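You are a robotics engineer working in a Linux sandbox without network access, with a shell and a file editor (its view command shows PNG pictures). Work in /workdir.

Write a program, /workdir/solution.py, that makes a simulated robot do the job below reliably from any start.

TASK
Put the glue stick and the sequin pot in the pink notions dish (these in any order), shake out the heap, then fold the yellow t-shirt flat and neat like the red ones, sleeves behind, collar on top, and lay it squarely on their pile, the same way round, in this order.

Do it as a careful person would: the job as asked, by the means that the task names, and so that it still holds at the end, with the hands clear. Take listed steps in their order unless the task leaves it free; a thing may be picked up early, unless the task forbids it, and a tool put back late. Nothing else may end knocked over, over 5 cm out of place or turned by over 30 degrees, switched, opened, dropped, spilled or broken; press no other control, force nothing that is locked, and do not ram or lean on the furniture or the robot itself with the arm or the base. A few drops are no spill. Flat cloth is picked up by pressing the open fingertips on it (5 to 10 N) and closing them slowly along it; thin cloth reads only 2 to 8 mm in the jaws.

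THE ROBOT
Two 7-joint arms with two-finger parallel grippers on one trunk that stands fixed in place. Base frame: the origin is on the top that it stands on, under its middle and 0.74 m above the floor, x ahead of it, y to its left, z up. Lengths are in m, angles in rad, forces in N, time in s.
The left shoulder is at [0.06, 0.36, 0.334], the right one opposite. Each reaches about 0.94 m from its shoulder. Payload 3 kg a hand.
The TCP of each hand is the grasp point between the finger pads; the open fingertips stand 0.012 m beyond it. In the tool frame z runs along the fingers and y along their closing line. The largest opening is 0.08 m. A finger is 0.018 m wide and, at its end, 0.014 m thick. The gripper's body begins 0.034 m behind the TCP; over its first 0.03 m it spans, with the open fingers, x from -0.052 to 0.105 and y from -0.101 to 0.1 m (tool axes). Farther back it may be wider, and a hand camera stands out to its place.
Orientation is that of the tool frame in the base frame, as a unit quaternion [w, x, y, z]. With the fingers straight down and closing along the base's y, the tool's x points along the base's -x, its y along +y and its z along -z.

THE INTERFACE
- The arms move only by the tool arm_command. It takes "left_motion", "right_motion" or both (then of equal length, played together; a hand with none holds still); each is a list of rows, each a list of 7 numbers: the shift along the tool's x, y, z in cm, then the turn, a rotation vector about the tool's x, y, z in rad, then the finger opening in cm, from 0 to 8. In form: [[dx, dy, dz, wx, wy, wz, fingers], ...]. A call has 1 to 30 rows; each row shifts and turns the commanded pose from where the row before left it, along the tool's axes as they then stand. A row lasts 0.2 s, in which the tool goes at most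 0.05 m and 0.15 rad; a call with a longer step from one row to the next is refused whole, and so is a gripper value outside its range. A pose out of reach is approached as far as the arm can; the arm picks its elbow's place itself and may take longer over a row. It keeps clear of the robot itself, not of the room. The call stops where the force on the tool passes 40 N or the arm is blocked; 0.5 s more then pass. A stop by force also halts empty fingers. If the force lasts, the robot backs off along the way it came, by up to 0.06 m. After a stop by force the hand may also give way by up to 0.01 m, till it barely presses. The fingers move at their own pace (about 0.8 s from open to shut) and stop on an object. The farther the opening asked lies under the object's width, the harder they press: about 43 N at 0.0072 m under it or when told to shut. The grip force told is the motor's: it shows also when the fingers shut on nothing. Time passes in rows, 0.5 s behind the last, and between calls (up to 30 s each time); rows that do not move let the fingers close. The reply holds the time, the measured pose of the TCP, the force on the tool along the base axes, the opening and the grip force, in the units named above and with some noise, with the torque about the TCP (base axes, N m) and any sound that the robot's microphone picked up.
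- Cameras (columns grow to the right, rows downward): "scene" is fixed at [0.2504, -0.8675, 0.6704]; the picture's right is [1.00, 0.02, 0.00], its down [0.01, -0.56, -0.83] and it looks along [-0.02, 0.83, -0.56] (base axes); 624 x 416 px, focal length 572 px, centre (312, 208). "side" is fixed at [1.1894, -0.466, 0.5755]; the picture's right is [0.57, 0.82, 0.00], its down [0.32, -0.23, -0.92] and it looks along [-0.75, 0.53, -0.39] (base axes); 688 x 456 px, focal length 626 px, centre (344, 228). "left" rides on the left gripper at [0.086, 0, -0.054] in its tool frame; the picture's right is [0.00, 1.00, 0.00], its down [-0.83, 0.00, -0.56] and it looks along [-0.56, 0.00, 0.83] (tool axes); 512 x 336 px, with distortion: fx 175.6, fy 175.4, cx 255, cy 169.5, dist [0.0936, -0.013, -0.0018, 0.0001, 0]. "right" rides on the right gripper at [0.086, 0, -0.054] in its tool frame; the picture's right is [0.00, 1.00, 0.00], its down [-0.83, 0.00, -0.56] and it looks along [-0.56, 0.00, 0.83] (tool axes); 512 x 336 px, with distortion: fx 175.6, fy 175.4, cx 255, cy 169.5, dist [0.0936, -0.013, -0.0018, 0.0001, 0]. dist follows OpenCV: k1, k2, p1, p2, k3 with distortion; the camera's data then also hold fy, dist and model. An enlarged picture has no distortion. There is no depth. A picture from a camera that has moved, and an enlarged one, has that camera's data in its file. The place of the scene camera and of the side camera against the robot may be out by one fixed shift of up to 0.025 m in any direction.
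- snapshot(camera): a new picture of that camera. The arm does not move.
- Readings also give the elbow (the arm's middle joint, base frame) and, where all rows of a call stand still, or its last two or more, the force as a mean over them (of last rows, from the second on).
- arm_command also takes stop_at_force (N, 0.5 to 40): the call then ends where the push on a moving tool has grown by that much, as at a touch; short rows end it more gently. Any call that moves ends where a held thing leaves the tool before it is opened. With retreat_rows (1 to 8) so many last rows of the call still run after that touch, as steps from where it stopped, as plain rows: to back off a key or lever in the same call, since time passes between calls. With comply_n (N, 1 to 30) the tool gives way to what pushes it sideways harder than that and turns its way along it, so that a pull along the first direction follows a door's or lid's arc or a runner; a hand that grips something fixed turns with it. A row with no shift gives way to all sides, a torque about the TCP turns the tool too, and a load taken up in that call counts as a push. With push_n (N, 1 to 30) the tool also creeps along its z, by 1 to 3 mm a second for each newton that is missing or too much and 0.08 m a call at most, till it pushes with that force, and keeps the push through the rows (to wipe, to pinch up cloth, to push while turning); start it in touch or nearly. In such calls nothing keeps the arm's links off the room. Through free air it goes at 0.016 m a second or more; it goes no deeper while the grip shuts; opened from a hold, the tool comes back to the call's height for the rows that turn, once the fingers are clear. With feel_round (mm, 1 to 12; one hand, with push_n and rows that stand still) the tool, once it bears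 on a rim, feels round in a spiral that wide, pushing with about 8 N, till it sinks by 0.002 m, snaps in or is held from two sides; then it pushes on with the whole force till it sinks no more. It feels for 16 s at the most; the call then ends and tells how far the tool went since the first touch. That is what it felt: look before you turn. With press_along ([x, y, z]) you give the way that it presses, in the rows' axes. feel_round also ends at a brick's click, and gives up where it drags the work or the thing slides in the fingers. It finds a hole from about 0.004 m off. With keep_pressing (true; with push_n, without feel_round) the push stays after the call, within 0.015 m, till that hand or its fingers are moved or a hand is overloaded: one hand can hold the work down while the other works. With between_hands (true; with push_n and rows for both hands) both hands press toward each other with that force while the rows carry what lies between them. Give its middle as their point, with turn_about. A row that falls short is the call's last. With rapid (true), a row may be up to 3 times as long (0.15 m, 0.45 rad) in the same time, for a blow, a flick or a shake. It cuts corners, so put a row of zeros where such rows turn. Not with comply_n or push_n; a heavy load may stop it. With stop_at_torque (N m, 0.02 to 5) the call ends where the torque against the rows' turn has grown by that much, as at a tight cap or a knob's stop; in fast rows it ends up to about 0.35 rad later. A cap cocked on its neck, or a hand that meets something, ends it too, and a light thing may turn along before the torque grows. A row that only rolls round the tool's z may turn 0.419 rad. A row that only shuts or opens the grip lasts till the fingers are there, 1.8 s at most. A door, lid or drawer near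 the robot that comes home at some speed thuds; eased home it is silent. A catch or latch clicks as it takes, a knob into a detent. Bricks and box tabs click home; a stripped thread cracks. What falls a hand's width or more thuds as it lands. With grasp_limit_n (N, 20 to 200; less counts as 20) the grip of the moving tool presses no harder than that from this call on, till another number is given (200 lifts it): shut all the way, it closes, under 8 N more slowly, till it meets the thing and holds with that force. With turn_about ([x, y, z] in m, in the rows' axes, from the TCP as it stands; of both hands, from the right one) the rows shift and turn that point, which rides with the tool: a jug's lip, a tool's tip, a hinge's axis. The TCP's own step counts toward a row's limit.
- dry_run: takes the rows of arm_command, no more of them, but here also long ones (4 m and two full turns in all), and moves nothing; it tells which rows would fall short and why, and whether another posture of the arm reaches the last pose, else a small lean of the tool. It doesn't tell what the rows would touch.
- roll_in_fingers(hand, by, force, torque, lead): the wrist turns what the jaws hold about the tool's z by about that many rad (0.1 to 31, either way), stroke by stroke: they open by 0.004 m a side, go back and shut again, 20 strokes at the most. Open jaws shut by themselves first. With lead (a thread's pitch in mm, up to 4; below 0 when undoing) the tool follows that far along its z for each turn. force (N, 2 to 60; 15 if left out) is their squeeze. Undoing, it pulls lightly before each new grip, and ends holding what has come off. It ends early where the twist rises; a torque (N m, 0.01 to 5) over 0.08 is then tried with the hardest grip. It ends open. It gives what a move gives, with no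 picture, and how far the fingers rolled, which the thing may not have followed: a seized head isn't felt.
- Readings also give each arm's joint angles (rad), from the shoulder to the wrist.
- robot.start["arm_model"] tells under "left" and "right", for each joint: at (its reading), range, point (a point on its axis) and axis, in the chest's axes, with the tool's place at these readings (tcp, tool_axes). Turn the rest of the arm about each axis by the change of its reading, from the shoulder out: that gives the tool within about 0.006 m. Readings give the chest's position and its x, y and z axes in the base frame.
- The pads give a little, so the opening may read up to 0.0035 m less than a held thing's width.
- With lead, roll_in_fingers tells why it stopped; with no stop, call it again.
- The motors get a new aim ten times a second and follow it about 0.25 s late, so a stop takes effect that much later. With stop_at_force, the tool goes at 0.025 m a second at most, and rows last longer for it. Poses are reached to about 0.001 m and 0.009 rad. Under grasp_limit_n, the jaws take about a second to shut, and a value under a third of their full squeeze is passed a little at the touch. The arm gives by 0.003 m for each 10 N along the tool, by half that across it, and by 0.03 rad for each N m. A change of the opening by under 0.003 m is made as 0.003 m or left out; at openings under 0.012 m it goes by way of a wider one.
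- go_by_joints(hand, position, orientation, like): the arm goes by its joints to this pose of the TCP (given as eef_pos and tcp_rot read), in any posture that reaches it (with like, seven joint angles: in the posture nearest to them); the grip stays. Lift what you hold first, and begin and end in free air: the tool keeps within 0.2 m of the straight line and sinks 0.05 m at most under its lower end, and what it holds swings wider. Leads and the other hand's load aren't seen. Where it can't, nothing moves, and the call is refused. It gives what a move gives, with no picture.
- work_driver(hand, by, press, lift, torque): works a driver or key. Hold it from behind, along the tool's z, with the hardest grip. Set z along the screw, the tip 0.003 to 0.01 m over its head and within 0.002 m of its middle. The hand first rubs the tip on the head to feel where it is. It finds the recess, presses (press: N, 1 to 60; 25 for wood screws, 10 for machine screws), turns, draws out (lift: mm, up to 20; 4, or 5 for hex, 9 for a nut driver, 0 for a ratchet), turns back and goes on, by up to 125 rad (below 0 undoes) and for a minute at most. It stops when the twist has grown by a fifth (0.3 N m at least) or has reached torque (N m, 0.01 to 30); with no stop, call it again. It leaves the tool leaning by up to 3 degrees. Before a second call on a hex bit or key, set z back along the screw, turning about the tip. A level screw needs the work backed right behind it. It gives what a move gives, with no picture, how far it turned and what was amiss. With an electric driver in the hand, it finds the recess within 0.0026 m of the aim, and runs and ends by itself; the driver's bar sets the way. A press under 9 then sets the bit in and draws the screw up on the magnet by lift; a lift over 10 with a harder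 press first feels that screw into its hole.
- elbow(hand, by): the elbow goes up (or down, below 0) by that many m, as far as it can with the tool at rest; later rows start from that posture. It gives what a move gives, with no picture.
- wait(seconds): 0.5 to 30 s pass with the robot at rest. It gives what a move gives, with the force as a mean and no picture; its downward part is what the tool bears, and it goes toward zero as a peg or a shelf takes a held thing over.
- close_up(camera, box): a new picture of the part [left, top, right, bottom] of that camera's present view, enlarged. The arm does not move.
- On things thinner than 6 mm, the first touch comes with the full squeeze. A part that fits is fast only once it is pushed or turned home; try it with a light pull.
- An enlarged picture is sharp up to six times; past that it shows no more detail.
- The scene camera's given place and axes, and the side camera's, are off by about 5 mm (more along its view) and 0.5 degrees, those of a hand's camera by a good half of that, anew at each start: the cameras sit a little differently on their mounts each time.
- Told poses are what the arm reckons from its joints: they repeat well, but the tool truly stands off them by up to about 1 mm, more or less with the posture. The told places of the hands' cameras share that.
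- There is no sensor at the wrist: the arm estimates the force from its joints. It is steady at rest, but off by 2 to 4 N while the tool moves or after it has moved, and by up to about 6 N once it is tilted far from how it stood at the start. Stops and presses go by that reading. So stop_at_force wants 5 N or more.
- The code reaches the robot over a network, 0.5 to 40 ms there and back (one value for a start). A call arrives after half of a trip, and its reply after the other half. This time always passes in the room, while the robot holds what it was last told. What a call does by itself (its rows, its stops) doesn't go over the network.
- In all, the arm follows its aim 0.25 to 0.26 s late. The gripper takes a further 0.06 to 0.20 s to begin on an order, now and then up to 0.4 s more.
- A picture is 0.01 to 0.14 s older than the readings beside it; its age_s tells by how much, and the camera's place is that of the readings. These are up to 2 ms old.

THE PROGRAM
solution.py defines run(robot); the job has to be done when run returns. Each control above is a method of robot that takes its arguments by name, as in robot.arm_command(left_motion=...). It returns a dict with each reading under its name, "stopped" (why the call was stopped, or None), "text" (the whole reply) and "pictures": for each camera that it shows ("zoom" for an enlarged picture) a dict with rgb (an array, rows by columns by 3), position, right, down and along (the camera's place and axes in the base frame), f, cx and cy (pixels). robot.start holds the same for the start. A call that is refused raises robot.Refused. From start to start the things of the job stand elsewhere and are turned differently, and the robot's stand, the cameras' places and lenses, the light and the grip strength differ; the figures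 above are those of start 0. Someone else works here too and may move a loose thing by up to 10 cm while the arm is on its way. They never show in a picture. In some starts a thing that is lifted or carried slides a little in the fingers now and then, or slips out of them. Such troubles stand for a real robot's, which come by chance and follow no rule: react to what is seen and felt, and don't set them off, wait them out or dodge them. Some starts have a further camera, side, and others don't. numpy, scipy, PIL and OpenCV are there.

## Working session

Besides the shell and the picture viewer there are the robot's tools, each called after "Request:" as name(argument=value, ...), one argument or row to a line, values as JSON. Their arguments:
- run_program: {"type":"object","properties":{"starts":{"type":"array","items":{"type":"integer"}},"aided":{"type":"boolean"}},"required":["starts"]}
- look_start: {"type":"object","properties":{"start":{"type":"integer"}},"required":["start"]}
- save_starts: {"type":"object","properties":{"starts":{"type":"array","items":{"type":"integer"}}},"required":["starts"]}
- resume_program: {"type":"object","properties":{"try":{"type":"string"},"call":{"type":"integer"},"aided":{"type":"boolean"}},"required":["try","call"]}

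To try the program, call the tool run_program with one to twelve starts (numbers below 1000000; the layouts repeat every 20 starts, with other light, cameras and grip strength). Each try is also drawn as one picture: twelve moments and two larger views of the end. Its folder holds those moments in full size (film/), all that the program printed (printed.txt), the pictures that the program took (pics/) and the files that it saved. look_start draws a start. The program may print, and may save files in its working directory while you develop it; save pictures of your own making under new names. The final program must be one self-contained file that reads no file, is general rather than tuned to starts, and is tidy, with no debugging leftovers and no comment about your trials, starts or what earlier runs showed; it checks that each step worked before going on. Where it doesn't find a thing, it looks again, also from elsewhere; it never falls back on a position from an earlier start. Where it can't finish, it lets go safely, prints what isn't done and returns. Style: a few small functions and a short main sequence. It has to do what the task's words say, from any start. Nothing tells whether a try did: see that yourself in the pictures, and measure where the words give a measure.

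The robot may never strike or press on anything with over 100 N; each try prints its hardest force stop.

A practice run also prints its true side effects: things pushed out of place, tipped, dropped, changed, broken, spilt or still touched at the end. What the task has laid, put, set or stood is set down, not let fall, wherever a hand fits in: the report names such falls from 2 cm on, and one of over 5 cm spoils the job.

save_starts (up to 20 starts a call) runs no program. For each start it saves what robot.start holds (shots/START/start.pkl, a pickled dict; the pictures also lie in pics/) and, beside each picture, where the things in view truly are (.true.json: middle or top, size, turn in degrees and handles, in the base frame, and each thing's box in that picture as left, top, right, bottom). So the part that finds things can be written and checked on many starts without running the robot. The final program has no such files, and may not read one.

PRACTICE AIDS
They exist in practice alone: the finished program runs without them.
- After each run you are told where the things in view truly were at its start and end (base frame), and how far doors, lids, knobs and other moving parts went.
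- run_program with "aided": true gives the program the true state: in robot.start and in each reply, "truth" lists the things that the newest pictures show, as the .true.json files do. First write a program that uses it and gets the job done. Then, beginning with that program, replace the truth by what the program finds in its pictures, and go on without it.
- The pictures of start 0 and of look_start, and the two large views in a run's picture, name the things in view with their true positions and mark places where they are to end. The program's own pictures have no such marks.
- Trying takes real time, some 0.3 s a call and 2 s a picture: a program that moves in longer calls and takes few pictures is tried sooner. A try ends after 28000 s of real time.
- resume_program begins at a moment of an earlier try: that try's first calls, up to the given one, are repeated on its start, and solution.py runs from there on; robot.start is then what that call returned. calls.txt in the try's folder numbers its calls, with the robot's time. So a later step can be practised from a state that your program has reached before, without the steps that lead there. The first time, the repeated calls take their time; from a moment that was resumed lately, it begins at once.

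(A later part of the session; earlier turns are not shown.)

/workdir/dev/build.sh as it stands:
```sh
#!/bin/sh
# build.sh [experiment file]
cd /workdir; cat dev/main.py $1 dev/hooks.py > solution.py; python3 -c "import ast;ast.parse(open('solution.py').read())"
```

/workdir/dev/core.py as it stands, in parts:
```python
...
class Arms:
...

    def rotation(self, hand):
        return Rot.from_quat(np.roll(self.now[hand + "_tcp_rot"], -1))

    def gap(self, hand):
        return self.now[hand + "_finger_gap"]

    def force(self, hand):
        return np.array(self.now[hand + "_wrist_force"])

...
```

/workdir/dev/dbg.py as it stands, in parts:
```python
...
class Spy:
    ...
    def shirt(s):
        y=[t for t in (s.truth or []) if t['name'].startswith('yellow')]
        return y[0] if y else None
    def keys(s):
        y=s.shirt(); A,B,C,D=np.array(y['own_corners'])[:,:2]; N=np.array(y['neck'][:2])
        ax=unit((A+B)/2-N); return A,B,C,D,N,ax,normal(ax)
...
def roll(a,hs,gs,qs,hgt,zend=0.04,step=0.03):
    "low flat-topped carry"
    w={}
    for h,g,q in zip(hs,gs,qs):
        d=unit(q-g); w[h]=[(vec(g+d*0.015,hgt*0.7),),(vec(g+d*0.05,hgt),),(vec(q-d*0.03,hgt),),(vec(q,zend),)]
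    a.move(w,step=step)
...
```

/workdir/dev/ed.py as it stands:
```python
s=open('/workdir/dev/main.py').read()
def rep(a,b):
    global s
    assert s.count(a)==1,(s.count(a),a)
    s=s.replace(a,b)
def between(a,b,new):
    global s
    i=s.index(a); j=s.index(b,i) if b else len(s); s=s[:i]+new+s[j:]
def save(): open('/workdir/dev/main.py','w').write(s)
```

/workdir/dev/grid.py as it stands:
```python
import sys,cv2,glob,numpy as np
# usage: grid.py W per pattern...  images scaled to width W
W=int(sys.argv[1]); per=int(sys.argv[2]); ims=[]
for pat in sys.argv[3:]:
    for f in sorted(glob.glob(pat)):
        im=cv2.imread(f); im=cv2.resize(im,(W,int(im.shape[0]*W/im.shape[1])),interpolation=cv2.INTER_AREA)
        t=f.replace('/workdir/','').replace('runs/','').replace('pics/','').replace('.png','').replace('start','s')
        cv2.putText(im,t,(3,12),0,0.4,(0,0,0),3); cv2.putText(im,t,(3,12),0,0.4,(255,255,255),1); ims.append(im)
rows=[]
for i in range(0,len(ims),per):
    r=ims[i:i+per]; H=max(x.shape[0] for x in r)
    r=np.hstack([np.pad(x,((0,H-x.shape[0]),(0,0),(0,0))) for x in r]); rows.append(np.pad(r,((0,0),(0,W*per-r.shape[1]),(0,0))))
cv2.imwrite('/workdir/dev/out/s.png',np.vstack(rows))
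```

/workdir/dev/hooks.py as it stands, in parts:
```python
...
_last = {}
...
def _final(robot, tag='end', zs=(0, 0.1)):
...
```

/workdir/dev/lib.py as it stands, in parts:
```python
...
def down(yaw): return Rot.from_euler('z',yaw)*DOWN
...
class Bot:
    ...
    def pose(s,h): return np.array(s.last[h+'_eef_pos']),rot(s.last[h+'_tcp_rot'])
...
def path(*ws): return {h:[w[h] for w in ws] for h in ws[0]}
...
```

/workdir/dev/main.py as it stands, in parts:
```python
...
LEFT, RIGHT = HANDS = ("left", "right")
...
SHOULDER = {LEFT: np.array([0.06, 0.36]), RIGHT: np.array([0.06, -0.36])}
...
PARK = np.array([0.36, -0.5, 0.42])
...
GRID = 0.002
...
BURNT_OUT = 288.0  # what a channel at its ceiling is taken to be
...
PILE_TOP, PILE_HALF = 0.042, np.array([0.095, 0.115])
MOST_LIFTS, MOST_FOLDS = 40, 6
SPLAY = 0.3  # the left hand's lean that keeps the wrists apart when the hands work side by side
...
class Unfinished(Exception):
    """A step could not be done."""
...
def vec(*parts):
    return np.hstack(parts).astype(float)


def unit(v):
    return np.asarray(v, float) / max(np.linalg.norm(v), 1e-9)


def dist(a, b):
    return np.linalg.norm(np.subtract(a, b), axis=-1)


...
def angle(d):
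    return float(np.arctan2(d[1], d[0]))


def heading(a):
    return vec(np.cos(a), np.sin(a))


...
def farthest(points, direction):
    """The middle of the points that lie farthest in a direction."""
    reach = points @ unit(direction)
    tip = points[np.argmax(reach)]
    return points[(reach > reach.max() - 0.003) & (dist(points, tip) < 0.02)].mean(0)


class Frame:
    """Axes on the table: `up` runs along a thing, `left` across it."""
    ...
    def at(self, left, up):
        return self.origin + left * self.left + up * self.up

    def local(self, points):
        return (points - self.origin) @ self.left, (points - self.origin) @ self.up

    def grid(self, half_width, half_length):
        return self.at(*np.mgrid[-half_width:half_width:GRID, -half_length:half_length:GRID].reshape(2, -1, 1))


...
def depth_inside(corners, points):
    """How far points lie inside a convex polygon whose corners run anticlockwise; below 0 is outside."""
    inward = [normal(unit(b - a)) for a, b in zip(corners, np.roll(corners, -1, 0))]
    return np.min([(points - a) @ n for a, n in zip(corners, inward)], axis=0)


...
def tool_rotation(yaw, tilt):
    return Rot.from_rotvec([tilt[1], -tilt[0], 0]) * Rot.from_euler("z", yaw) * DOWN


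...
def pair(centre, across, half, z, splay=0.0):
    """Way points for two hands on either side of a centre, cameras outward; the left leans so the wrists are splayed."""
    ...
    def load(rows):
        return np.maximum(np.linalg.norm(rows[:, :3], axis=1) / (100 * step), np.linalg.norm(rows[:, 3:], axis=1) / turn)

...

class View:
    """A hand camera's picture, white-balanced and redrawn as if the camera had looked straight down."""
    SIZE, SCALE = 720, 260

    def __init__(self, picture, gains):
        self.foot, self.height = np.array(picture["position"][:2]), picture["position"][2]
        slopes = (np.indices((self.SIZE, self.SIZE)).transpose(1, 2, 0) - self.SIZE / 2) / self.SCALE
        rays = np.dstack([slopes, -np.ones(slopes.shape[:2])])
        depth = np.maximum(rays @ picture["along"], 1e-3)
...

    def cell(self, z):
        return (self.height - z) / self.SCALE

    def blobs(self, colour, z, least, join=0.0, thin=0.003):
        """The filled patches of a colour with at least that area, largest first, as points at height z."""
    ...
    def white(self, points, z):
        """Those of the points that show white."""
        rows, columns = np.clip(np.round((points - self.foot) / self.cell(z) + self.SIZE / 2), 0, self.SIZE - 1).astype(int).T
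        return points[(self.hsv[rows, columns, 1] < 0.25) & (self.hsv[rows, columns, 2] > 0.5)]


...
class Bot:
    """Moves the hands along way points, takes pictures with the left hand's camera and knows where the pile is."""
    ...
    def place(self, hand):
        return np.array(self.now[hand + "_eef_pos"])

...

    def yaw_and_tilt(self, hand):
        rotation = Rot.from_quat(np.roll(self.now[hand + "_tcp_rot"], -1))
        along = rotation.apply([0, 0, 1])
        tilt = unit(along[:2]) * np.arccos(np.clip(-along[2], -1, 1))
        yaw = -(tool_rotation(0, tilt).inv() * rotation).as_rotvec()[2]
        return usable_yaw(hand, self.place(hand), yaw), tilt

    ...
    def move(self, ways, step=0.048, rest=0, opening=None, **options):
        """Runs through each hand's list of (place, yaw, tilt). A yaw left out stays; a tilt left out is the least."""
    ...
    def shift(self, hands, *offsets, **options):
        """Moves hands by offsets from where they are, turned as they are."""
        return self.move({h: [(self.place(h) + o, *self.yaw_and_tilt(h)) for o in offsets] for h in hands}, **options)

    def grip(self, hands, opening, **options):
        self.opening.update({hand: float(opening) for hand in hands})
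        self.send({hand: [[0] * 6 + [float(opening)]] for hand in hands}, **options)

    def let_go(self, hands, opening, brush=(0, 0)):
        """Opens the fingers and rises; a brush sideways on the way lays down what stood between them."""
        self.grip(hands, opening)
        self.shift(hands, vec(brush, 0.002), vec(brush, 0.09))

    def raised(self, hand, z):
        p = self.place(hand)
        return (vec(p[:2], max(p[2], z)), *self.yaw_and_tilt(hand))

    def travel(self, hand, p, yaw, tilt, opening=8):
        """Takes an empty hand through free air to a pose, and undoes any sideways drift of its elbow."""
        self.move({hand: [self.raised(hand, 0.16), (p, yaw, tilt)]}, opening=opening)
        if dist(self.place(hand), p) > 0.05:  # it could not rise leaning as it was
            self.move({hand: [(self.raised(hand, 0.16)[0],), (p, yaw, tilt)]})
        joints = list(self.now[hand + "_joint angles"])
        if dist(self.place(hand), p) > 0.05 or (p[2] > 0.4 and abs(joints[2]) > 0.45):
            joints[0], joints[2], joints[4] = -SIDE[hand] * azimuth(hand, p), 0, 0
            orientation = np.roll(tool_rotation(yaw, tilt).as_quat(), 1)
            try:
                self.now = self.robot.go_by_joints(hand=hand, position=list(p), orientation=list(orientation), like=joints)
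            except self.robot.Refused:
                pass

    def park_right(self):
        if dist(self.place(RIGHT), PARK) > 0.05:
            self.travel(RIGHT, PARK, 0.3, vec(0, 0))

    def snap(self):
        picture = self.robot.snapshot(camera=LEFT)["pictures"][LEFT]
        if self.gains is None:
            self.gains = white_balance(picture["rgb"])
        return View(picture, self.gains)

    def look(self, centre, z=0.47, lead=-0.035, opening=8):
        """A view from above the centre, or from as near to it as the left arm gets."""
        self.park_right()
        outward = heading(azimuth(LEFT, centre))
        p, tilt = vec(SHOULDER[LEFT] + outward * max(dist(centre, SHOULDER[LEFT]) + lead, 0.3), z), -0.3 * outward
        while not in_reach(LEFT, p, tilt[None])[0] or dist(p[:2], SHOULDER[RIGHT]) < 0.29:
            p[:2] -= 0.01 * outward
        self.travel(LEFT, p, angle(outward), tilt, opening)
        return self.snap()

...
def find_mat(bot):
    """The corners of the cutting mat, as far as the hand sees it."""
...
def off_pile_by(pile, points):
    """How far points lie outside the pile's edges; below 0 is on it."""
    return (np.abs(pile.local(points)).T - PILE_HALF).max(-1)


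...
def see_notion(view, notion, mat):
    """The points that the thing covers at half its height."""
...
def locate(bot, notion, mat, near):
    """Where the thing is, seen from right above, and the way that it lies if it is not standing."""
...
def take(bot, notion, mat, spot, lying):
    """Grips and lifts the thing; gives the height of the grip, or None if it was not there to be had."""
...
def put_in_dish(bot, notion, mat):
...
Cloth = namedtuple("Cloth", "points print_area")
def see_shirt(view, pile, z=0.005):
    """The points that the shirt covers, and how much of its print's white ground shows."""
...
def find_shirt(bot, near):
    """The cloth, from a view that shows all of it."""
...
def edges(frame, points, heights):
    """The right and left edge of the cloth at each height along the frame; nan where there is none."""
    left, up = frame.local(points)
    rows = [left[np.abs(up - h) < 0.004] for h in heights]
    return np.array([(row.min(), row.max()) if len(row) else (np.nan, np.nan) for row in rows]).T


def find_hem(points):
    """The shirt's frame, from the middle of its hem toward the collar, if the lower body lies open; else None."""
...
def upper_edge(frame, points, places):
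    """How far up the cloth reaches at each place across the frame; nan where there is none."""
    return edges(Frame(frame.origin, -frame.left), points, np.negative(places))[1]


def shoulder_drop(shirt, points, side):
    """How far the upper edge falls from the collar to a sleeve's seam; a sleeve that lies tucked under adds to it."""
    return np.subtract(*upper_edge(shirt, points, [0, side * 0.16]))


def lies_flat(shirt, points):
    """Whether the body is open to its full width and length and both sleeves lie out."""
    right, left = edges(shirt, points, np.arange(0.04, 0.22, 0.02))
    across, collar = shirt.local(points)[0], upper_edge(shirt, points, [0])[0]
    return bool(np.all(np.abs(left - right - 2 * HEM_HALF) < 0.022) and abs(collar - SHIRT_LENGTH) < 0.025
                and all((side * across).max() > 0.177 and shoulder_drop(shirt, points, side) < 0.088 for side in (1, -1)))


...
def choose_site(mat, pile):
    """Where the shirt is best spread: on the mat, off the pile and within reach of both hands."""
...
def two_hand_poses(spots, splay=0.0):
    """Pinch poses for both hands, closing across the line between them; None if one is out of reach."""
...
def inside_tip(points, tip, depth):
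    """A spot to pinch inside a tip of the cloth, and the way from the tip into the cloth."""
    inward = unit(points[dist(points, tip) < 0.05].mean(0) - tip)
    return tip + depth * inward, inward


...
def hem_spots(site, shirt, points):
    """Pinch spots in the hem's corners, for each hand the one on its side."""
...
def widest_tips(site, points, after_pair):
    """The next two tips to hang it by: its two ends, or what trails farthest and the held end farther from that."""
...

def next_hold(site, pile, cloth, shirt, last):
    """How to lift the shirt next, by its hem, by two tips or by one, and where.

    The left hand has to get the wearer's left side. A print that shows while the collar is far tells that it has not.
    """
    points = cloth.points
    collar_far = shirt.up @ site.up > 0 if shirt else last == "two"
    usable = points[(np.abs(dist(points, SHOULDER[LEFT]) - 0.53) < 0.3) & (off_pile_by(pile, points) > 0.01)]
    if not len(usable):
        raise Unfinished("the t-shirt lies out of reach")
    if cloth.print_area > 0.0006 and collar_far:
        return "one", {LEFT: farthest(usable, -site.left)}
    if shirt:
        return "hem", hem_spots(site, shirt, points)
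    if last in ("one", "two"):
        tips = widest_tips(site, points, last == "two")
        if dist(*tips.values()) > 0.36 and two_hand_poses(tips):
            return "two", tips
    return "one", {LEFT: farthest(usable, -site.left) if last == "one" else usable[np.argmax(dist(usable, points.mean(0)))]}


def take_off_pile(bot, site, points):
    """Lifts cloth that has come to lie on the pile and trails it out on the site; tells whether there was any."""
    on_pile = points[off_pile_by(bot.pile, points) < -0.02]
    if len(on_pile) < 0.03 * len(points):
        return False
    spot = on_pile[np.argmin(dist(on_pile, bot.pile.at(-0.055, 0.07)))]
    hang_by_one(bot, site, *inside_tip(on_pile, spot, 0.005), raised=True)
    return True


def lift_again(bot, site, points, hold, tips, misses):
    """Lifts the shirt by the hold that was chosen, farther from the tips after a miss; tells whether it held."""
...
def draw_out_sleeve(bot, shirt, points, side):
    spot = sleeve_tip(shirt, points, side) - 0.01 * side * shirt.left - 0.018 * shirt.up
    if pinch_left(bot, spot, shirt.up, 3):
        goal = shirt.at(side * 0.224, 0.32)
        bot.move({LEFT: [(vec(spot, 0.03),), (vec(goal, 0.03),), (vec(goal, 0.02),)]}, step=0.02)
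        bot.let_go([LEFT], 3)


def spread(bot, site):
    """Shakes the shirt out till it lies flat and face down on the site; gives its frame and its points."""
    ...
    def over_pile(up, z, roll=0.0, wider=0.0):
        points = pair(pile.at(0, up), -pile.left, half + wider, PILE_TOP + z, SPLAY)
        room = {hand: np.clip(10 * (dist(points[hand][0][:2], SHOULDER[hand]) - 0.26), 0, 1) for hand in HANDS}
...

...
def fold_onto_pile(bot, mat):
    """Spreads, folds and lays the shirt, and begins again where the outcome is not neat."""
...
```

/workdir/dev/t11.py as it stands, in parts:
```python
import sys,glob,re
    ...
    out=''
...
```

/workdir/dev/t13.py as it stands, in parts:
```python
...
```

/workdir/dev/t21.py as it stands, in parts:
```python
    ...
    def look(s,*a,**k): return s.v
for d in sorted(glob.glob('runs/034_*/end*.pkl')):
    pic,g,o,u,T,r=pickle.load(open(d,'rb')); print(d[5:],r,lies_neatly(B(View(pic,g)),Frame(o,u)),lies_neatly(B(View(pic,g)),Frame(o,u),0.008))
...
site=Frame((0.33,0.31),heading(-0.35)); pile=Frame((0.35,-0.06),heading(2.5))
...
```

View /workdir/dev/out/s.png

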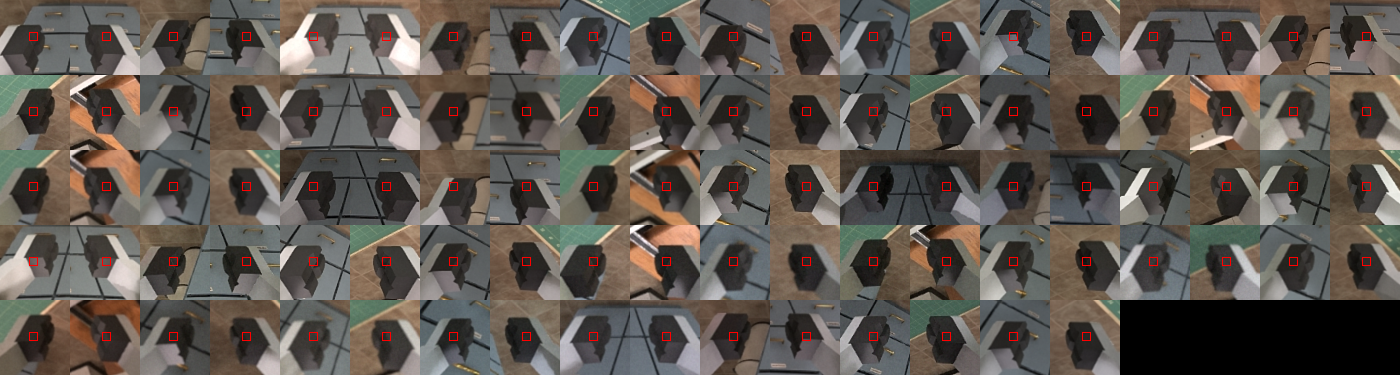

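```bash
cd /workdir && python3 - <<'E'
import sys; sys.path.insert(0,'dev')
import ed; from ed import rep, between, save
between("class View:","    def cell(self, z):",'''def pixels(picture, rays):
    """The columns and rows at which a hand camera sees along the rays; far outside its field the column is below 0."""
    depth = np.maximum(rays @ picture["along"], 1e-3)
    x, y = rays @ picture["right"] / depth, rays @ picture["down"] / depth
    k1, k2, p1, p2, k3 = picture.get("dist", np.zeros(5))
    r2 = np.minimum(x * x + y * y, 4)
    swell = 1 + k1 * r2 + k2 * r2 ** 2 + k3 * r2 ** 3
    u = (x * swell + 2 * p1 * x * y + p2 * (r2 + 2 * x * x)) * picture["f"] + picture["cx"]
    v = (y * swell + p1 * (r2 + 2 * y * y) + 2 * p2 * x * y) * picture.get("fy", picture["f"]) + picture["cy"]
    return np.where(r2 < 4, u, -9).astype(np.float32), v.astype(np.float32)


class View:
    """A hand camera's picture, white-balanced and redrawn as if the camera had looked straight down."""
    SIZE, SCALE = 720, 260

    def __init__(self, picture, gains):
        self.foot, self.height = np.array(picture["position"][:2]), picture["position"][2]
        slopes = (np.indices((self.SIZE, self.SIZE)).transpose(1, 2, 0) - self.SIZE / 2) / self.SCALE
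        rgb = (np.where(picture["rgb"] < 252, picture["rgb"], BURNT_OUT) * gains / 255).astype(np.float32)
        self.rgb = cv2.remap(rgb, *pixels(picture, np.dstack([slopes, -np.ones(slopes.shape[:2])])), cv2.INTER_LINEAR)
        self.hsv = cv2.cvtColor(cv2.GaussianBlur(self.rgb, (0, 0), 0.9), cv2.COLOR_RGB2HSV)

''')
rep('''    def yaw_and_tilt(self, hand):
        rotation = Rot.from_quat(np.roll(self.now[hand + "_tcp_rot"], -1))
        along = rotation.apply([0, 0, 1])
        tilt = unit(along[:2]) * np.arccos(np.clip(-along[2], -1, 1))
        yaw = -(tool_rotation(0, tilt).inv() * rotation).as_rotvec()[2]
''','''    def rotation(self, hand):
        return Rot.from_quat(np.roll(self.now[hand + "_tcp_rot"], -1))

    def yaw_and_tilt(self, hand):
        along = self.rotation(hand).apply([0, 0, 1])
        tilt = unit(along[:2]) * np.arccos(np.clip(-along[2], -1, 1))
        yaw = -(tool_rotation(0, tilt).inv() * self.rotation(hand)).as_rotvec()[2]
''')
rep("def travel(self, hand, p, yaw, tilt, opening=8):","def travel(self, hand, p, yaw, tilt):")
rep("self.move({hand: [self.raised(hand, 0.16), (p, yaw, tilt)]}, opening=opening)","self.move({hand: [self.raised(hand, 0.16), (p, yaw, tilt)]}, opening=8)")
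rep("def look(self, centre, z=0.47, lead=-0.035, opening=8):","def look(self, centre, z=0.47, lead=-0.035):")
rep("self.travel(LEFT, p, angle(outward), tilt, opening)","self.travel(LEFT, p, angle(outward), tilt)")
rep('''    def park_right(self):''','''    def snagged(self, hand):
        """Whether yellow cloth covers a dark pad of the wide open hand."""
        picture = self.robot.snapshot(camera=hand)["pictures"][hand]
        pads = self.place(hand) + self.rotation(hand).apply([(0.009, side * 0.044, 0) for side in (1, -1)])
        colours = [cv2.getRectSubPix(picture["rgb"], (7, 7), (float(u), float(v))).mean((0, 1))
                   for u, v in zip(*pixels(picture, pads - picture["position"]))]
        return any(red > 1.8 * blue and red > 70 for red, _, blue in colours)

    def park_right(self):''')
save()
E
cat > dev/x2.py <<'E'

MODE = 'air'
def _experiment(robot):
    bot = Bot(robot); bot.opening = {LEFT: 2.5, RIGHT: 2.5}
    def chk(tag):
        print(tag, [bot.snagged(h) for h in HANDS], flush=True)
        _last['pile'] = bot.place(LEFT)[:2]; _final(robot, tag, (0, 0.25))
    bot.grip(HANDS, 8); chk('a0')
    if MODE == 'air':
        bot.grip([LEFT], 0); bot.grip([LEFT], 8); chk('a1')
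        for k in range(2):
            bot.shift([LEFT], vec(0, 0, 0.1), vec(0, 0, 0.1), vec(0, 0, -0.03), vec(0, 0, -0.03), vec(0, 0, 0.1), rapid=True, step=0.14, rest=2); chk('a2%d' % k)
            bot.shift([LEFT], vec(0, 0, -0.1))
    bot.shift([LEFT], vec(0, 0, -0.1), stop_at_force=6); bot.grip([LEFT], 0); bot.let_go([LEFT], 8); chk('a3')
E
sh dev/build.sh dev/x2.py; python3 - <<'E'
import sys; sys.path.insert(0,'/workdir/dev')
import main as m, numpy as np
from t13 import load
p=load('/workdir/runs/035_start294/pics/000_left.png'); print(p.keys()); v=m.View(p,np.ones(3)); print(v.rgb.shape)
E
```

```text
dict_keys(['position', 'right', 'down', 'along', 'f', 'cx', 'cy', 'fy', 'dist', 'model', 'age_s', 'rgb'])
(720, 720, 3)
```

Request:
resume_program(
  try="035_start294",
  call=312,
)

```text
start 294: the program ran to its end; ended at 662 s after 41 calls; force stops 0; side effects: none; picture: runs/036_start294/film.png
truly, at the start (base frame, m): glue stick middle [0.518, 0.001, 0.036], turned 37.0 degrees; pink notions dish top [0.223, -0.208, 0.004], turned 47.0 degrees; sequin pot middle [0.795, 0.305, 0.015], turned 77.0 degrees; yellow t-shirt middle [0.659, 0.16, 0.032], its own corners (two of the hem, then the upper outer ends) [[0.6, 0.212, 0.001], [0.658, 0.168, 0.001], [0.625, 0.056, 0.001], [0.675, 0.253, 0.001]], the middle of its top edge [0.703, 0.085, 0.005], 21% lying open; folded red t-shirt middle [0.326, -0.045, 0.031], turned 51.0 degrees; folded red t-shirt middle [0.328, -0.04, 0.01], turned 48.0 degrees; notions dish middle [0.223, -0.208, 0.014], turned 47.0 degrees
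truly, at the end (base frame, m): glue stick middle [0.252, -0.213, 0.04], turned -57.0 degrees; pink notions dish top [0.223, -0.208, 0.004], turned 47.0 degrees; sequin pot middle [0.211, -0.178, 0.019], turned -52.0 degrees; yellow t-shirt middle [0.438, 0.501, 0.011], its own corners (two of the hem, then the upper outer ends) [[0.495, 0.313, 0.002], [0.414, 0.323, 0.016], [0.535, 0.564, 0.007], [0.551, 0.58, 0.013]], the middle of its top edge [0.464, 0.61, 0.057], 47% lying open; folded red t-shirt middle [0.326, -0.045, 0.031], turned 51.0 degrees; folded red t-shirt middle [0.328, -0.04, 0.01], turned 48.0 degrees; notions dish middle [0.223, -0.208, 0.014], turned 47.0 degrees
```

```bash
cd /workdir; ls runs | tail -3; cat runs/036_start294/log.txt | sed 's/ q\[[^]]*\]//g' | cut -c1-170; cat runs/036_start294/printed.txt; python3 dev/grid.py 310 5 'runs/036_start294/pics/*_left.png' 'runs/036_start294/a*_scene.png'
```

```text
035_start298
035_start299
036_start294
   #1 n1 t639 l [0.486, 0.588, 0.11] g79.9 F[-1, 0, -1] r [0.286, 0.162, 0.11] g79.9 F[0, 0, 1]
a0 [True, False]
   #8 n1 t641 l [0.486, 0.588, 0.11] g2.0 F[-1, 0, 0]
   #9 n1 t642 l [0.486, 0.588, 0.11] g79.9 F[-1, 0, -1]
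a1 [True, False]
   #16 n7 t644 l [0.485, 0.588, 0.211] g79.9 F[2, 1, 0]
a20 [True, False]
   #23 n3 t645 l [0.485, 0.589, 0.11] g79.9 F[1, -1, 0]
   #24 n7 t647 l [0.485, 0.588, 0.211] g79.9 F[0, -1, -1]
a21 [True, False]
   #31 n3 t649 l [0.485, 0.588, 0.11] g79.9 F[0, -2, 1]
   #32 n3 t653 l [0.486, 0.589, 0.023] g79.9 F[0, -2, 2]
  ! #32 stopped in row 3 (left hand): the force on the tool changed by as much as was asked; the commanded pose now lies on the row's line, as far along as the tool got
   #33 n1 t659 l [0.485, 0.589, 0.024] g6.4 F[-2, 0, 4]
   #34 n1 t661 l [0.485, 0.589, 0.025] g79.7 F[0, -1, 0]
   #35 n3 t662 l [0.485, 0.588, 0.112] g79.7 F[-1, -2, -1]
a3 [False, False]
END []
```

View /workdir/dev/out/s.png

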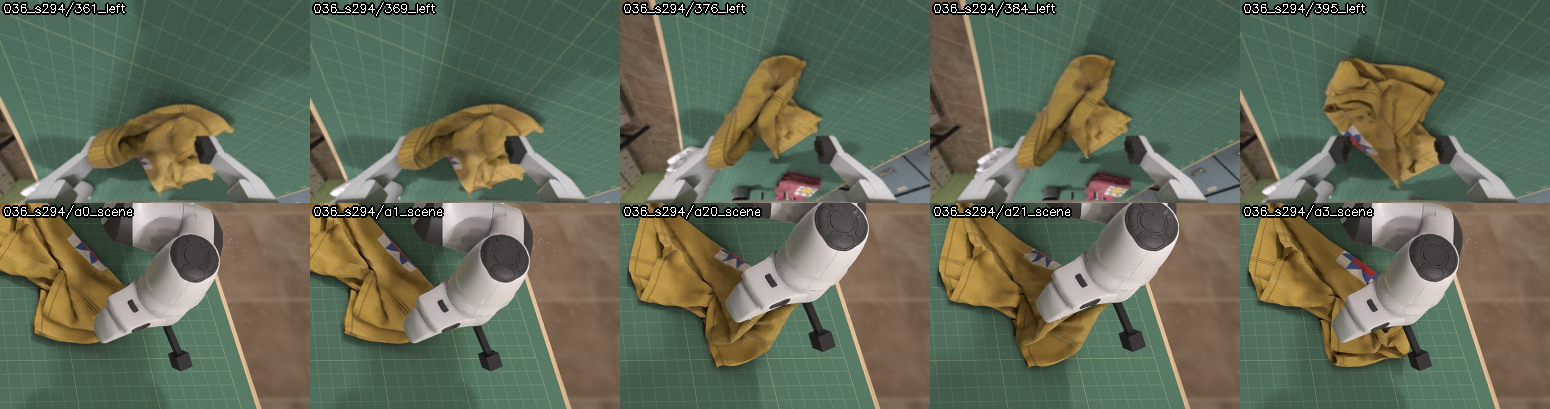

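```bash
cd /workdir && python3 - <<'E'
import sys; sys.path.insert(0,'dev')
import ed; from ed import rep, between, save
rep('''    def park_right(self):
        if dist(self.place(RIGHT), PARK) > 0.05:
            self.travel(RIGHT, PARK, 0.3, vec(0, 0))
''','''    def free_fingers(self, hand):
        """Opens a hand that has let go. Cloth that has caught on a finger comes off when they shut on the table."""
        self.grip([hand], 8)
        for _ in range(5):
            if not self.snagged(hand):
                return
            self.shift([hand], vec(0, 0, 0.012 - self.place(hand)[2]), stop_at_force=6)
            self.grip([hand], 0)
            self.let_go([hand], 8)
        raise Unfinished("the t-shirt clings to a finger")
''')
rep('''        self.park_right()
        outward''','''        for hand in (hand for hand in HANDS if self.opening[hand] < 8):
            self.free_fingers(hand)
        if dist(self.place(RIGHT), PARK) > 0.05:
            self.travel(RIGHT, PARK, 0.3, vec(0, 0))
        outward''')
between("def next_hold(","def take_off_pile(",'''def next_hold(site, cloth, usable, shirt, last, barred):
    """How to lift the shirt next, by its hem, by two tips or by one, and where; the barred hold has led nowhere.

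    The left hand has to get the wearer's left side. A print that shows while the collar is far tells that it has not.
    """
    collar_far = shirt.up @ site.up > 0 if shirt else last == "two"
    if barred == "one":
        return "one", {LEFT: usable[np.random.default_rng(len(usable)).integers(len(usable))]}
    if cloth.print_area > 0.0006 and collar_far:
        return "one", {LEFT: farthest(usable, -site.left)}
    if shirt and barred != "hem":
        return "hem", hem_spots(site, shirt, cloth.points)
    if last not in ("one", "two"):
        return "one", {LEFT: usable[np.argmax(dist(usable, cloth.points.mean(0)))]}
    tips = widest_tips(site, cloth.points, last == "two")
    if not barred and dist(*tips.values()) > 0.36 and two_hand_poses(tips):
        return "two", tips
    return "one", {LEFT: farthest(usable, -site.left if last == "one" else site.up)}


''')
save()
E
python3 dev/t11.py 035 >/dev/null; grep -n "^look\|lies_flat\|^> \|is_strip\|reach" runs/035_start286/log.txt | cut -c1-110 | sed -n 3,62p; python3 dev/grid.py 220 7 'runs/035_start286/top_0[4-9].png' 'runs/035_start286/top_1*.png' 'runs/035_start286/top_2[0-4].png'
```

```text
61:look 1 at #66 print 0.0000
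63:> hang_by_one at #66 ( [0.396, 0.449] [0.145, -0.989])
77:look 2 at #77 print 0.0000
79:> hang_by_two at #77 ( {[0.423, 0.622] [0.34, 0.204]} 0.330 4)
98:look 3 at #92 print 0.0000
100:look 4 at #94 print 0.0000
102:> hang_by_two at #94 ( {[0.237, 0.603] [0.516, 0.303]} 0.330 4)
121:look 5 at #109 print 0.0000
123:> hang_by_two at #109 ( {[0.527, 0.502] [0.543, 0.236]} 0.420 3)
138:look 6 at #121 print 0.0000
140:< lies_flat True
141:> draw_out_sleeve at #121 ( pts -1)
153:look 7 at #130 print 0.0000
155:< lies_flat False
156:> hang_by_two at #130 ( {[0.232, 0.438] [0.265, 0.164]} 0.420 3)
159:look 8 at #132 print 0.0000
161:< lies_flat False
162:> hang_by_two at #132 ( {[0.232, 0.438] [0.267, 0.164]} 0.420 3)
165:look 9 at #134 print 0.0000
167:< lies_flat False
168:> hang_by_one at #134 ( [0.504, 0.525] [-0.041, -0.999])
182:look 10 at #145 print 0.0000
184:> hang_by_two at #145 ( {[0.393, 0.632] [0.391, 0.195]} 0.330 4)
203:look 11 at #160 print 0.0000
205:look 12 at #162 print 0.0000
207:> hang_by_two at #162 ( {[0.263, 0.664] [0.494, 0.307]} 0.330 4)
227:look 13 at #178 print 0.0000
229:> hang_by_two at #178 ( {[0.519, 0.504] [0.538, 0.239]} 0.420 3)
243:look 14 at #189 print 0.0000
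245:< lies_flat True
246:> draw_out_sleeve at #189 ( pts 1)
258:look 15 at #198 print 0.0000
260:< lies_flat False
261:> hang_by_two at #198 ( {[0.244, 0.492] [0.239, 0.224]} 0.420 3)
276:look 16 at #210 print 0.0000
278:< lies_flat True
279:> fold_over at #210 ( [0.229, 0.197] [0.224, 0.296] [-0.046, 0.999] 0.045)
291:look 17 at #219 print 0.0000
292:> fold_over at #219 ( [0.522, 0.166] [0.529, 0.368] [-0.046, 0.999] 0.070)
305:look 18 at #229 print 0.0000
306:> fold_over at #229 ( [0.219, 0.487] [0.223, 0.397] [0.046, -0.999] 0.045)
317:look 19 at #237 print 0.0000
318:> fold_over at #237 ( [0.492, 0.531] [0.51, 0.357] [0.046, -0.999] 0.070)
330:look 20 at #246 print 0.0000
331:< is_strip False
334:look 21 at #248 print 0.0000
336:> hang_by_one at #248 ( [0.602, 0.407] [-0.905, -0.426])
350:look 22 at #259 print 0.0000
352:> hang_by_two at #259 ( {[0.407, 0.609] [0.429, 0.223]} 0.330 4)
370:look 23 at #273 print 0.0000
372:> hang_by_two at #273 ( {[0.278, 0.588] [0.431, 0.284]} 0.330 4)
392:look 24 at #289 print 0.0000
394:> hang_by_two at #289 ( {[0.488, 0.482] [0.258, 0.16]} 0.330 4)
414:look 25 at #305 print 0.0022
416:look 26 at #307 print 0.0021
418:> hang_by_one at #307 ( [0.249, 0.181] [0.383, 0.924])
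432:look 27 at #318 print 0.0000
434:> hang_by_two at #318 ( {[0.409, 0.638] [0.337, 0.222]} 0.330 4)
454:look 28 at #334 print 0.0000
456:look 29 at #336 print 0.0000
```

View /workdir/dev/out/s.png

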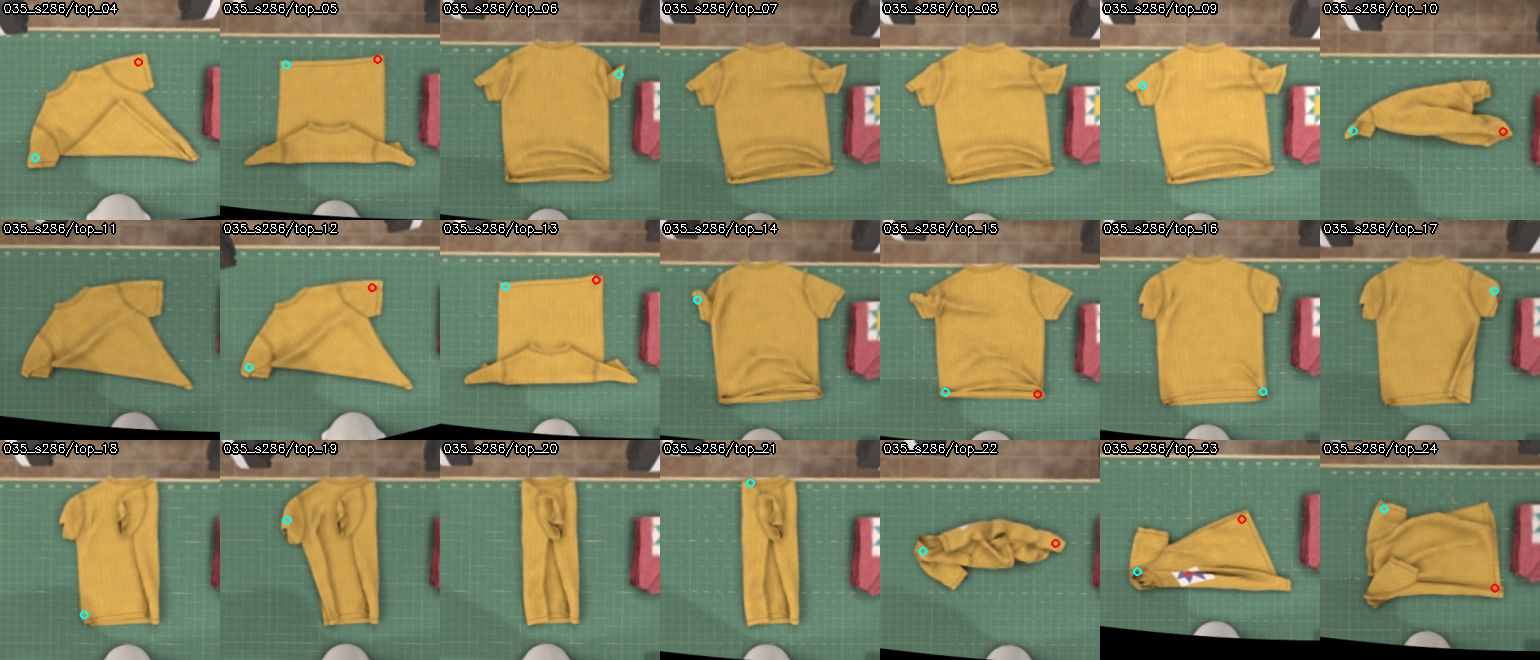

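```bash
cd /workdir && python3 - <<'E'
import sys; sys.path.insert(0,'dev')
import ed; from ed import rep, between, save
between("def next_hold(","def take_off_pile(",'''def next_hold(site, pile, cloth, shirt, last, barred):
    """How to lift the shirt next, by its hem, by two tips or by one, and where; a barred hold has led nowhere.

    The left hand has to get the wearer's left side. A print that shows while the collar is far tells that it has not.
    """
    points = cloth.points
    usable = points[(np.abs(dist(points, SHOULDER[LEFT]) - 0.53) < 0.3) & (off_pile_by(pile, points) > 0.01)]
    if not len(usable):
        raise Unfinished("the t-shirt lies out of reach")
    if barred == "one":
        return "one", {LEFT: usable[np.argmin(dist(usable, points.mean(0)))]}
    if cloth.print_area > 0.0006 and (shirt.up @ site.up > 0 if shirt else last == "two"):
        return "one", {LEFT: farthest(usable, -site.left)}
    if shirt and barred != "hem":
        return "hem", hem_spots(site, shirt, points)
    if last not in ("one", "two"):
        return "one", {LEFT: usable[np.argmax(dist(usable, points.mean(0)))]}
    tips = widest_tips(site, points, last == "two")
    if not barred and dist(*tips.values()) > 0.36 and two_hand_poses(tips):
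        return "two", tips
    return "one", {LEFT: farthest(usable, -site.left if last == "one" else site.up)}


''')
between("def spread(","# ---------------------------------------------------------------- folding",'''def spread(bot, site):
    """Shakes the shirt out till it lies flat and face down on the site; gives its frame and its points."""
    last, tried, drawn, misses = None, [], [], 0
    for _ in range(MOST_LIFTS):
        cloth = find_shirt(bot, site.at(0, 0.22))
        shirt = find_hem(cloth.points)
        if take_off_pile(bot, site, cloth.points):
            last = "one"
        elif shirt and last == "hem" and cloth.print_area < 0.0006 and lies_flat(shirt, cloth.points):
            curled = [side for side in (1, -1) if shoulder_drop(shirt, cloth.points, side) > 0.06 and drawn.count(side) < 2]
            if not curled:
                return shirt, cloth.points
            draw_out_sleeve(bot, shirt, cloth.points, curled[0])
            drawn.append(curled[0])
        else:
            barred = tried[-1] if len(tried) > 2 and len(set(tried[-3:])) == 1 else None
            hold, tips = next_hold(site, bot.pile, cloth, shirt, last, barred)
            held = lift_again(bot, site, cloth.points, hold, tips, 0.022 + 0.012 * (misses % 4))
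            last, misses = (hold, 0) if held else (last, misses + 1)
            tried, drawn = tried + [hold], []
    raise Unfinished("the t-shirt could not be spread flat")


''')
rep('''def lift_again(bot, site, points, hold, tips, misses):
    """Lifts the shirt by the hold that was chosen, farther from the tips after a miss; tells whether it held."""
    inside = {hand: inside_tip(points, tip, 0.022 + 0.012 * (misses % 4)) for hand, tip in tips.items()}''','''def lift_again(bot, site, points, hold, tips, depth):
    """Lifts the shirt by the hold that was chosen, that deep inside the tips; tells whether it held."""
    inside = {hand: inside_tip(points, tip, depth) for hand, tip in tips.items()}''')
between("def lies_neatly(","def fold_onto_pile(",'''def unevenness(edge, heights):
    """How far the most outward part of an edge stands off the most inward, measured from the edge's own line."""
    return np.ptp(edge - np.polyval(np.polyfit(heights, np.nan_to_num(edge), 1), heights))


def lies_neatly(bot, pile, slack=0.0):
    """Whether the shirt covers the pile edge to edge, its sides straight, its whole print on top, away from the collar."""
    view, z = bot.look(pile.origin, z=0.4, lead=0.066), PILE_TOP + 0.012
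    cloth = see_shirt(view, pile, z)
    ground = view.white(pile.grid(0.08, 0.085) - 0.025 * pile.up, z)
    if cloth is None or len(ground) * GRID ** 2 < 0.0045:
        return False
    extents = np.array([(part.max(), -part.min()) for part in pile.local(cloth.points)])
    heights = np.arange(-0.08, 0.085, 0.005)
    sides = np.abs(edges(pile, cloth.points, heights))
    collar = upper_edge(pile, cloth.points, np.arange(-0.06, 0.07, 0.02))
    bare = [red for red in view.blobs("red", PILE_TOP, 0.001) if off_pile_by(pile, red.mean(0)) < 0.03]
    faults = [np.abs(extents - PILE_HALF[:, None]) - 0.02, np.abs(extents.sum(1) - 2 * PILE_HALF) - 0.02,
              0.072 - sides, 0.088 - collar, *[unevenness(side, heights) - 0.015 for side in sides],
              *[off_pile_by(pile, red) - 0.02 for red in bare]]
    return all(np.all(fault < slack) for fault in faults)


''')
rep("MOST_LIFTS, MOST_FOLDS = 40, 6","MOST_LIFTS, MOST_FOLDS = 40, 7")
rep('''    def over_pile(up, z, roll=0.0, wider=0.0):
        points = pair(pile.at(0, up), -pile.left, half + wider, PILE_TOP + z, SPLAY)''','''    def over_pile(up, z, roll=0.0, wider=0.0):
        points = pair(pile.at(-0.002 - 0.008 * min(z, 0.3), up), -pile.left, half + wider, PILE_TOP + z, SPLAY)''')
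save()
E
sed -i 's/runs\/034_\*\/end/runs\/03[45]_*\/end/' dev/t21.py; sed -i '$d' dev/t21.py; cat >> dev/t21.py <<'E'
for last,barred in ((None,None),('two',None),('two','two'),('one','one'),('hem','hem')): print(last,barred,next_hold(site,pile,Cloth(p,0),None,last,barred))
E
python3 dev/t21.py | grep -v "end[13]" | cut -c1-150
```

```text
034_start243/end2.pkl True True True
034_start257/end2.pkl False False True
034_start261/end2.pkl True True True
034_start266/end2.pkl False False False
034_start267/end2.pkl True True True
034_start270/end2.pkl True True True
034_start273/end2.pkl True True True
034_start278/end2.pkl True True True
035_start282/end2.pkl False False True
035_start282/end4.pkl True True True
035_start283/end2.pkl True False True
035_start285/end2.pkl False False False
035_start285/end4.pkl True True True
035_start286/end2.pkl True True True
035_start288/end2.pkl True True True
035_start289/end2.pkl True True True
035_start291/end2.pkl True True True
035_start294/end2.pkl True True True
035_start295/end2.pkl True True True
035_start297/end2.pkl True True True
035_start298/end2.pkl True True True
035_start299/end2.pkl False False True
035_start299/end4.pkl True True True
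034_start263 False [np.float64(0.033), np.float64(0.095)]
034_start265 False [np.float64(0.049), np.float64(0.104)]
034_start270 True [np.float64(0.081), np.float64(0.04)]
034_start273 True [np.float64(0.062), np.float64(0.077)]
034_start267 True [np.float64(0.042), np.float64(0.041)]
034_start257 True [np.float64(0.046), np.float64(0.047)]
031_start240 True [np.float64(0.044), np.float64(0.069)]
None None ('one', {'left': array([0.27070653, 0.17061116])})
two None ('two', {'left': array([0.74249482, 0.21413235]), 'right': array([0.27987377, 0.16699982])})
two two ('one', {'left': array([0.74249482, 0.21413235])})
one one ('one', {'left': array([0.52072191, 0.2497827 ])})
hem hem ('one', {'left': array([0.27070653, 0.17061116])})
```

```bash
cd /workdir && python3 - <<'E'
import sys; sys.path.insert(0,'dev')
import ed; from ed import rep, between, save
rep("pile.at(-0.002 - 0.008 * min(z, 0.3), up)","pile.at(-0.003, up)")
rep("    return farthest(points[shirt.local(points)[1] > 0.2], side * shirt.left + 0.3 * shirt.up)",
"""    up = shirt.local(points)[1]
    return farthest(points[up >= min(0.2, up.max())], side * shirt.left + 0.3 * shirt.up)""")
rep("self.gains = self.pile = None","self.gains = self.mat = self.pile = None")
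rep("takes pictures with the left hand's camera and knows where the pile is.","takes pictures with the left hand's camera and keeps the mat's and pile's places.")
rep("def locate(bot, notion, mat, near):","def locate(bot, notion, near):")
rep("lambda view: see_notion(view, notion, mat)","lambda view: see_notion(view, notion, bot.mat)")
rep("def take(bot, notion, mat, spot, lying):","def take(bot, notion, spot, lying):")
rep("see_notion(bot.snap(), notion, mat)","see_notion(bot.snap(), notion, bot.mat)")
rep("def put_in_dish(bot, notion, mat):","def put_in_dish(bot, notion):")
rep("locate(bot, notion, mat, spot)","locate(bot, notion, spot)")
rep("take(bot, notion, mat, spot, lying)","take(bot, notion, spot, lying)")
rep("def fold_onto_pile(bot, mat):","def fold_onto_pile(bot):")
rep("choose_site(mat, bot.pile)","choose_site(bot.mat, bot.pile)")
rep("        mat = find_mat(bot)","        bot.mat = find_mat(bot)")
rep("put_in_dish(bot, notion, mat)","put_in_dish(bot, notion)")
rep("fold_onto_pile(bot, mat)","fold_onto_pile(bot)")
rep("""    if not raised and any(off_pile_by(bot.pile, spot) < 0.02 for spot, _, _ in poses.values()):
        return False
""","""    spots = np.array([pose[0] for pose in poses.values()])
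    if not raised and not np.all(on_free_table(bot, spots, 0.02)):
        return False
""")
rep('''def pinch(bot, poses''','''def on_free_table(bot, points, room):
    return (depth_inside(bot.mat, points) > -0.04) & (off_pile_by(bot.pile, points) > room)


def pinch(bot, poses''')
rep("def next_hold(site, pile, cloth,","def next_hold(bot, site, cloth,")
rep("next_hold(site, bot.pile, cloth,","next_hold(bot, site, cloth,")
rep("& (off_pile_by(pile, points) > 0.01)]","& on_free_table(bot, points, 0.01)]")
save()
E
grep -n "mat\b" dev/main.py; awk 'length>130{print FILENAME": "FNR": "length}' dev/main.py; sh dev/build.sh; python3 - <<'E'
import sys; sys.path.insert(0,'/workdir/dev')
from main import *
import pickle,types,symtable,builtins,ast
b=types.SimpleNamespace(mat=np.array([[0,-.5],[1,-.5],[1,1],[0,1.]]),pile=Frame((0.35,-0.06),heading(2.5)))
print(on_free_table(b,np.array([[.3,.3]]),.02),on_free_table(b,np.array([[.3,.3],[.35,-.06]]),.02),on_free_table(b,np.array([[1.3,.3],[.5,.3]]),.02))
p=pickle.load(open('/workdir/runs/034_start267/pts_05.pkl','rb'))[0].astype(float); site=Frame((0.33,0.31),heading(-0.35))
print(next_hold(b,site,Cloth(p,0),find_hem(p),'two',None))
import main
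def walk(t):
    for s in t.get_symbols():
        if s.is_global() and s.is_referenced() and not hasattr(main,s.get_name()) and not hasattr(builtins,s.get_name()): print('undefined',t.get_name(),s.get_name())
    for c in t.get_children(): walk(c)
walk(symtable.symtable(open('/workdir/dev/main.py').read(),'m','exec'))
E
grep -h "find_mat" runs/035_*/log.txt | cut -c1-200
```

```text
258:    """Gains that give the cutting mat its own colour."""
260:    mat = (hue > 38) & (hue < 95) & (saturation > 25)
261:    return MAT_RGB / np.median(rgb[mat], axis=0) if mat.mean() > 0.05 else np.ones(3)
267:    """Moves the hands along way points, takes pictures with the left hand's camera and keeps the mat's and pile's places."""
272:        self.gains = self.mat = self.pile = None
398:def find_mat(bot):
399:    """The corners of the cutting mat, as far as the hand sees it."""
442:def see_notion(view, notion, mat):
446:        if 0.6 * notion.width < width < 2 * notion.width and length < 0.14 and depth_inside(mat, points.mean(0)) > 0:
454:        points = bot.search(lambda view: see_notion(view, notion, bot.mat), notion.name, near, z=0.24, lead=0.066)
471:    points = see_notion(bot.snap(), notion, bot.mat)
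611:def site_cost(hems, axes, mat, pile):
612:    """For each place of the hem, how badly a shirt would lie there for the mat, the pile and the arms."""
617:    on_mat = np.min([depth_inside(mat, p) for p in outline], axis=0)
620:    lacks = [(1000, -on_mat), (1, 0.06 - on_mat), (1000, 0.015 - off_pile), (1, 0.06 - off_pile),
627:def choose_site(mat, pile):
628:    """Where the shirt is best spread: on the mat, off the pile and within reach of both hands."""
631:    costs = np.array([site_cost(hems, Frame((0, 0), heading(turn)), mat, pile) for turn in turns])
664:    return (depth_inside(bot.mat, points) > -0.04) & (off_pile_by(bot.pile, points) > room)
996:        site = choose_site(bot.mat, bot.pile)
1023:        bot.mat = find_mat(bot)
dev/main.py: 315: 131
[ True] [ True False] [False  True]
('hem', {'left': array([0.4308373 , 0.43370531]), 'right': array([0.32231095, 0.17144393])})
< find_mat [[1.079, 0.351], [0.506, 0.922], [0.051, 0.474], [-0.264, -0.15], [0.158, -0.57]]
< find_mat [[0.76, 0.763], [0.138, 0.763], [0.056, 0.494], [-0.049, 0.049], [-0.044, -0.273], [0.033, -0.539], [0.757, -0.537]]
< find_mat [[1.08, 0.358], [0.514, 0.928], [0.502, 0.927], [0.052, 0.477], [-0.264, -0.149], [0.16, -0.566]]
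< find_mat [[0.611, 0.805], [0.151, 0.809], [-0.193, -0.088], [-0.198, -0.464], [-0.189, -0.484], [0.599, -0.484]]
< find_mat [[1.094, 0.366], [0.508, 0.942], [0.061, 0.496], [-0.264, -0.156], [0.155, -0.573]]
< find_mat [[1.091, 0.361], [0.505, 0.933], [0.052, 0.484], [-0.27, -0.156], [0.156, -0.573]]
< find_mat [[1.076, 0.356], [0.503, 0.924], [0.052, 0.475], [-0.264, -0.156], [0.155, -0.571], [0.885, 0.149]]
< find_mat [[1.074, 0.348], [0.508, 0.919], [0.051, 0.472], [-0.268, -0.153], [0.153, -0.568]]
< find_mat [[1.074, 0.357], [0.501, 0.922], [0.058, 0.487], [-0.262, -0.154], [0.155, -0.562], [0.885, 0.155]]
< find_mat [[1.007, 0.355], [0.433, 0.923], [0.082, 0.578], [-0.282, -0.176], [-0.267, -0.238], [0.084, -0.575], [0.602, -0.07]]
< find_mat [[0.606, -0.491], [0.61, 0.813], [0.16, 0.817], [-0.199, -0.086], [-0.197, -0.487]]
< find_mat [[1.077, 0.349], [0.502, 0.92], [0.052, 0.474], [-0.265, -0.158], [0.154, -0.57]]
```

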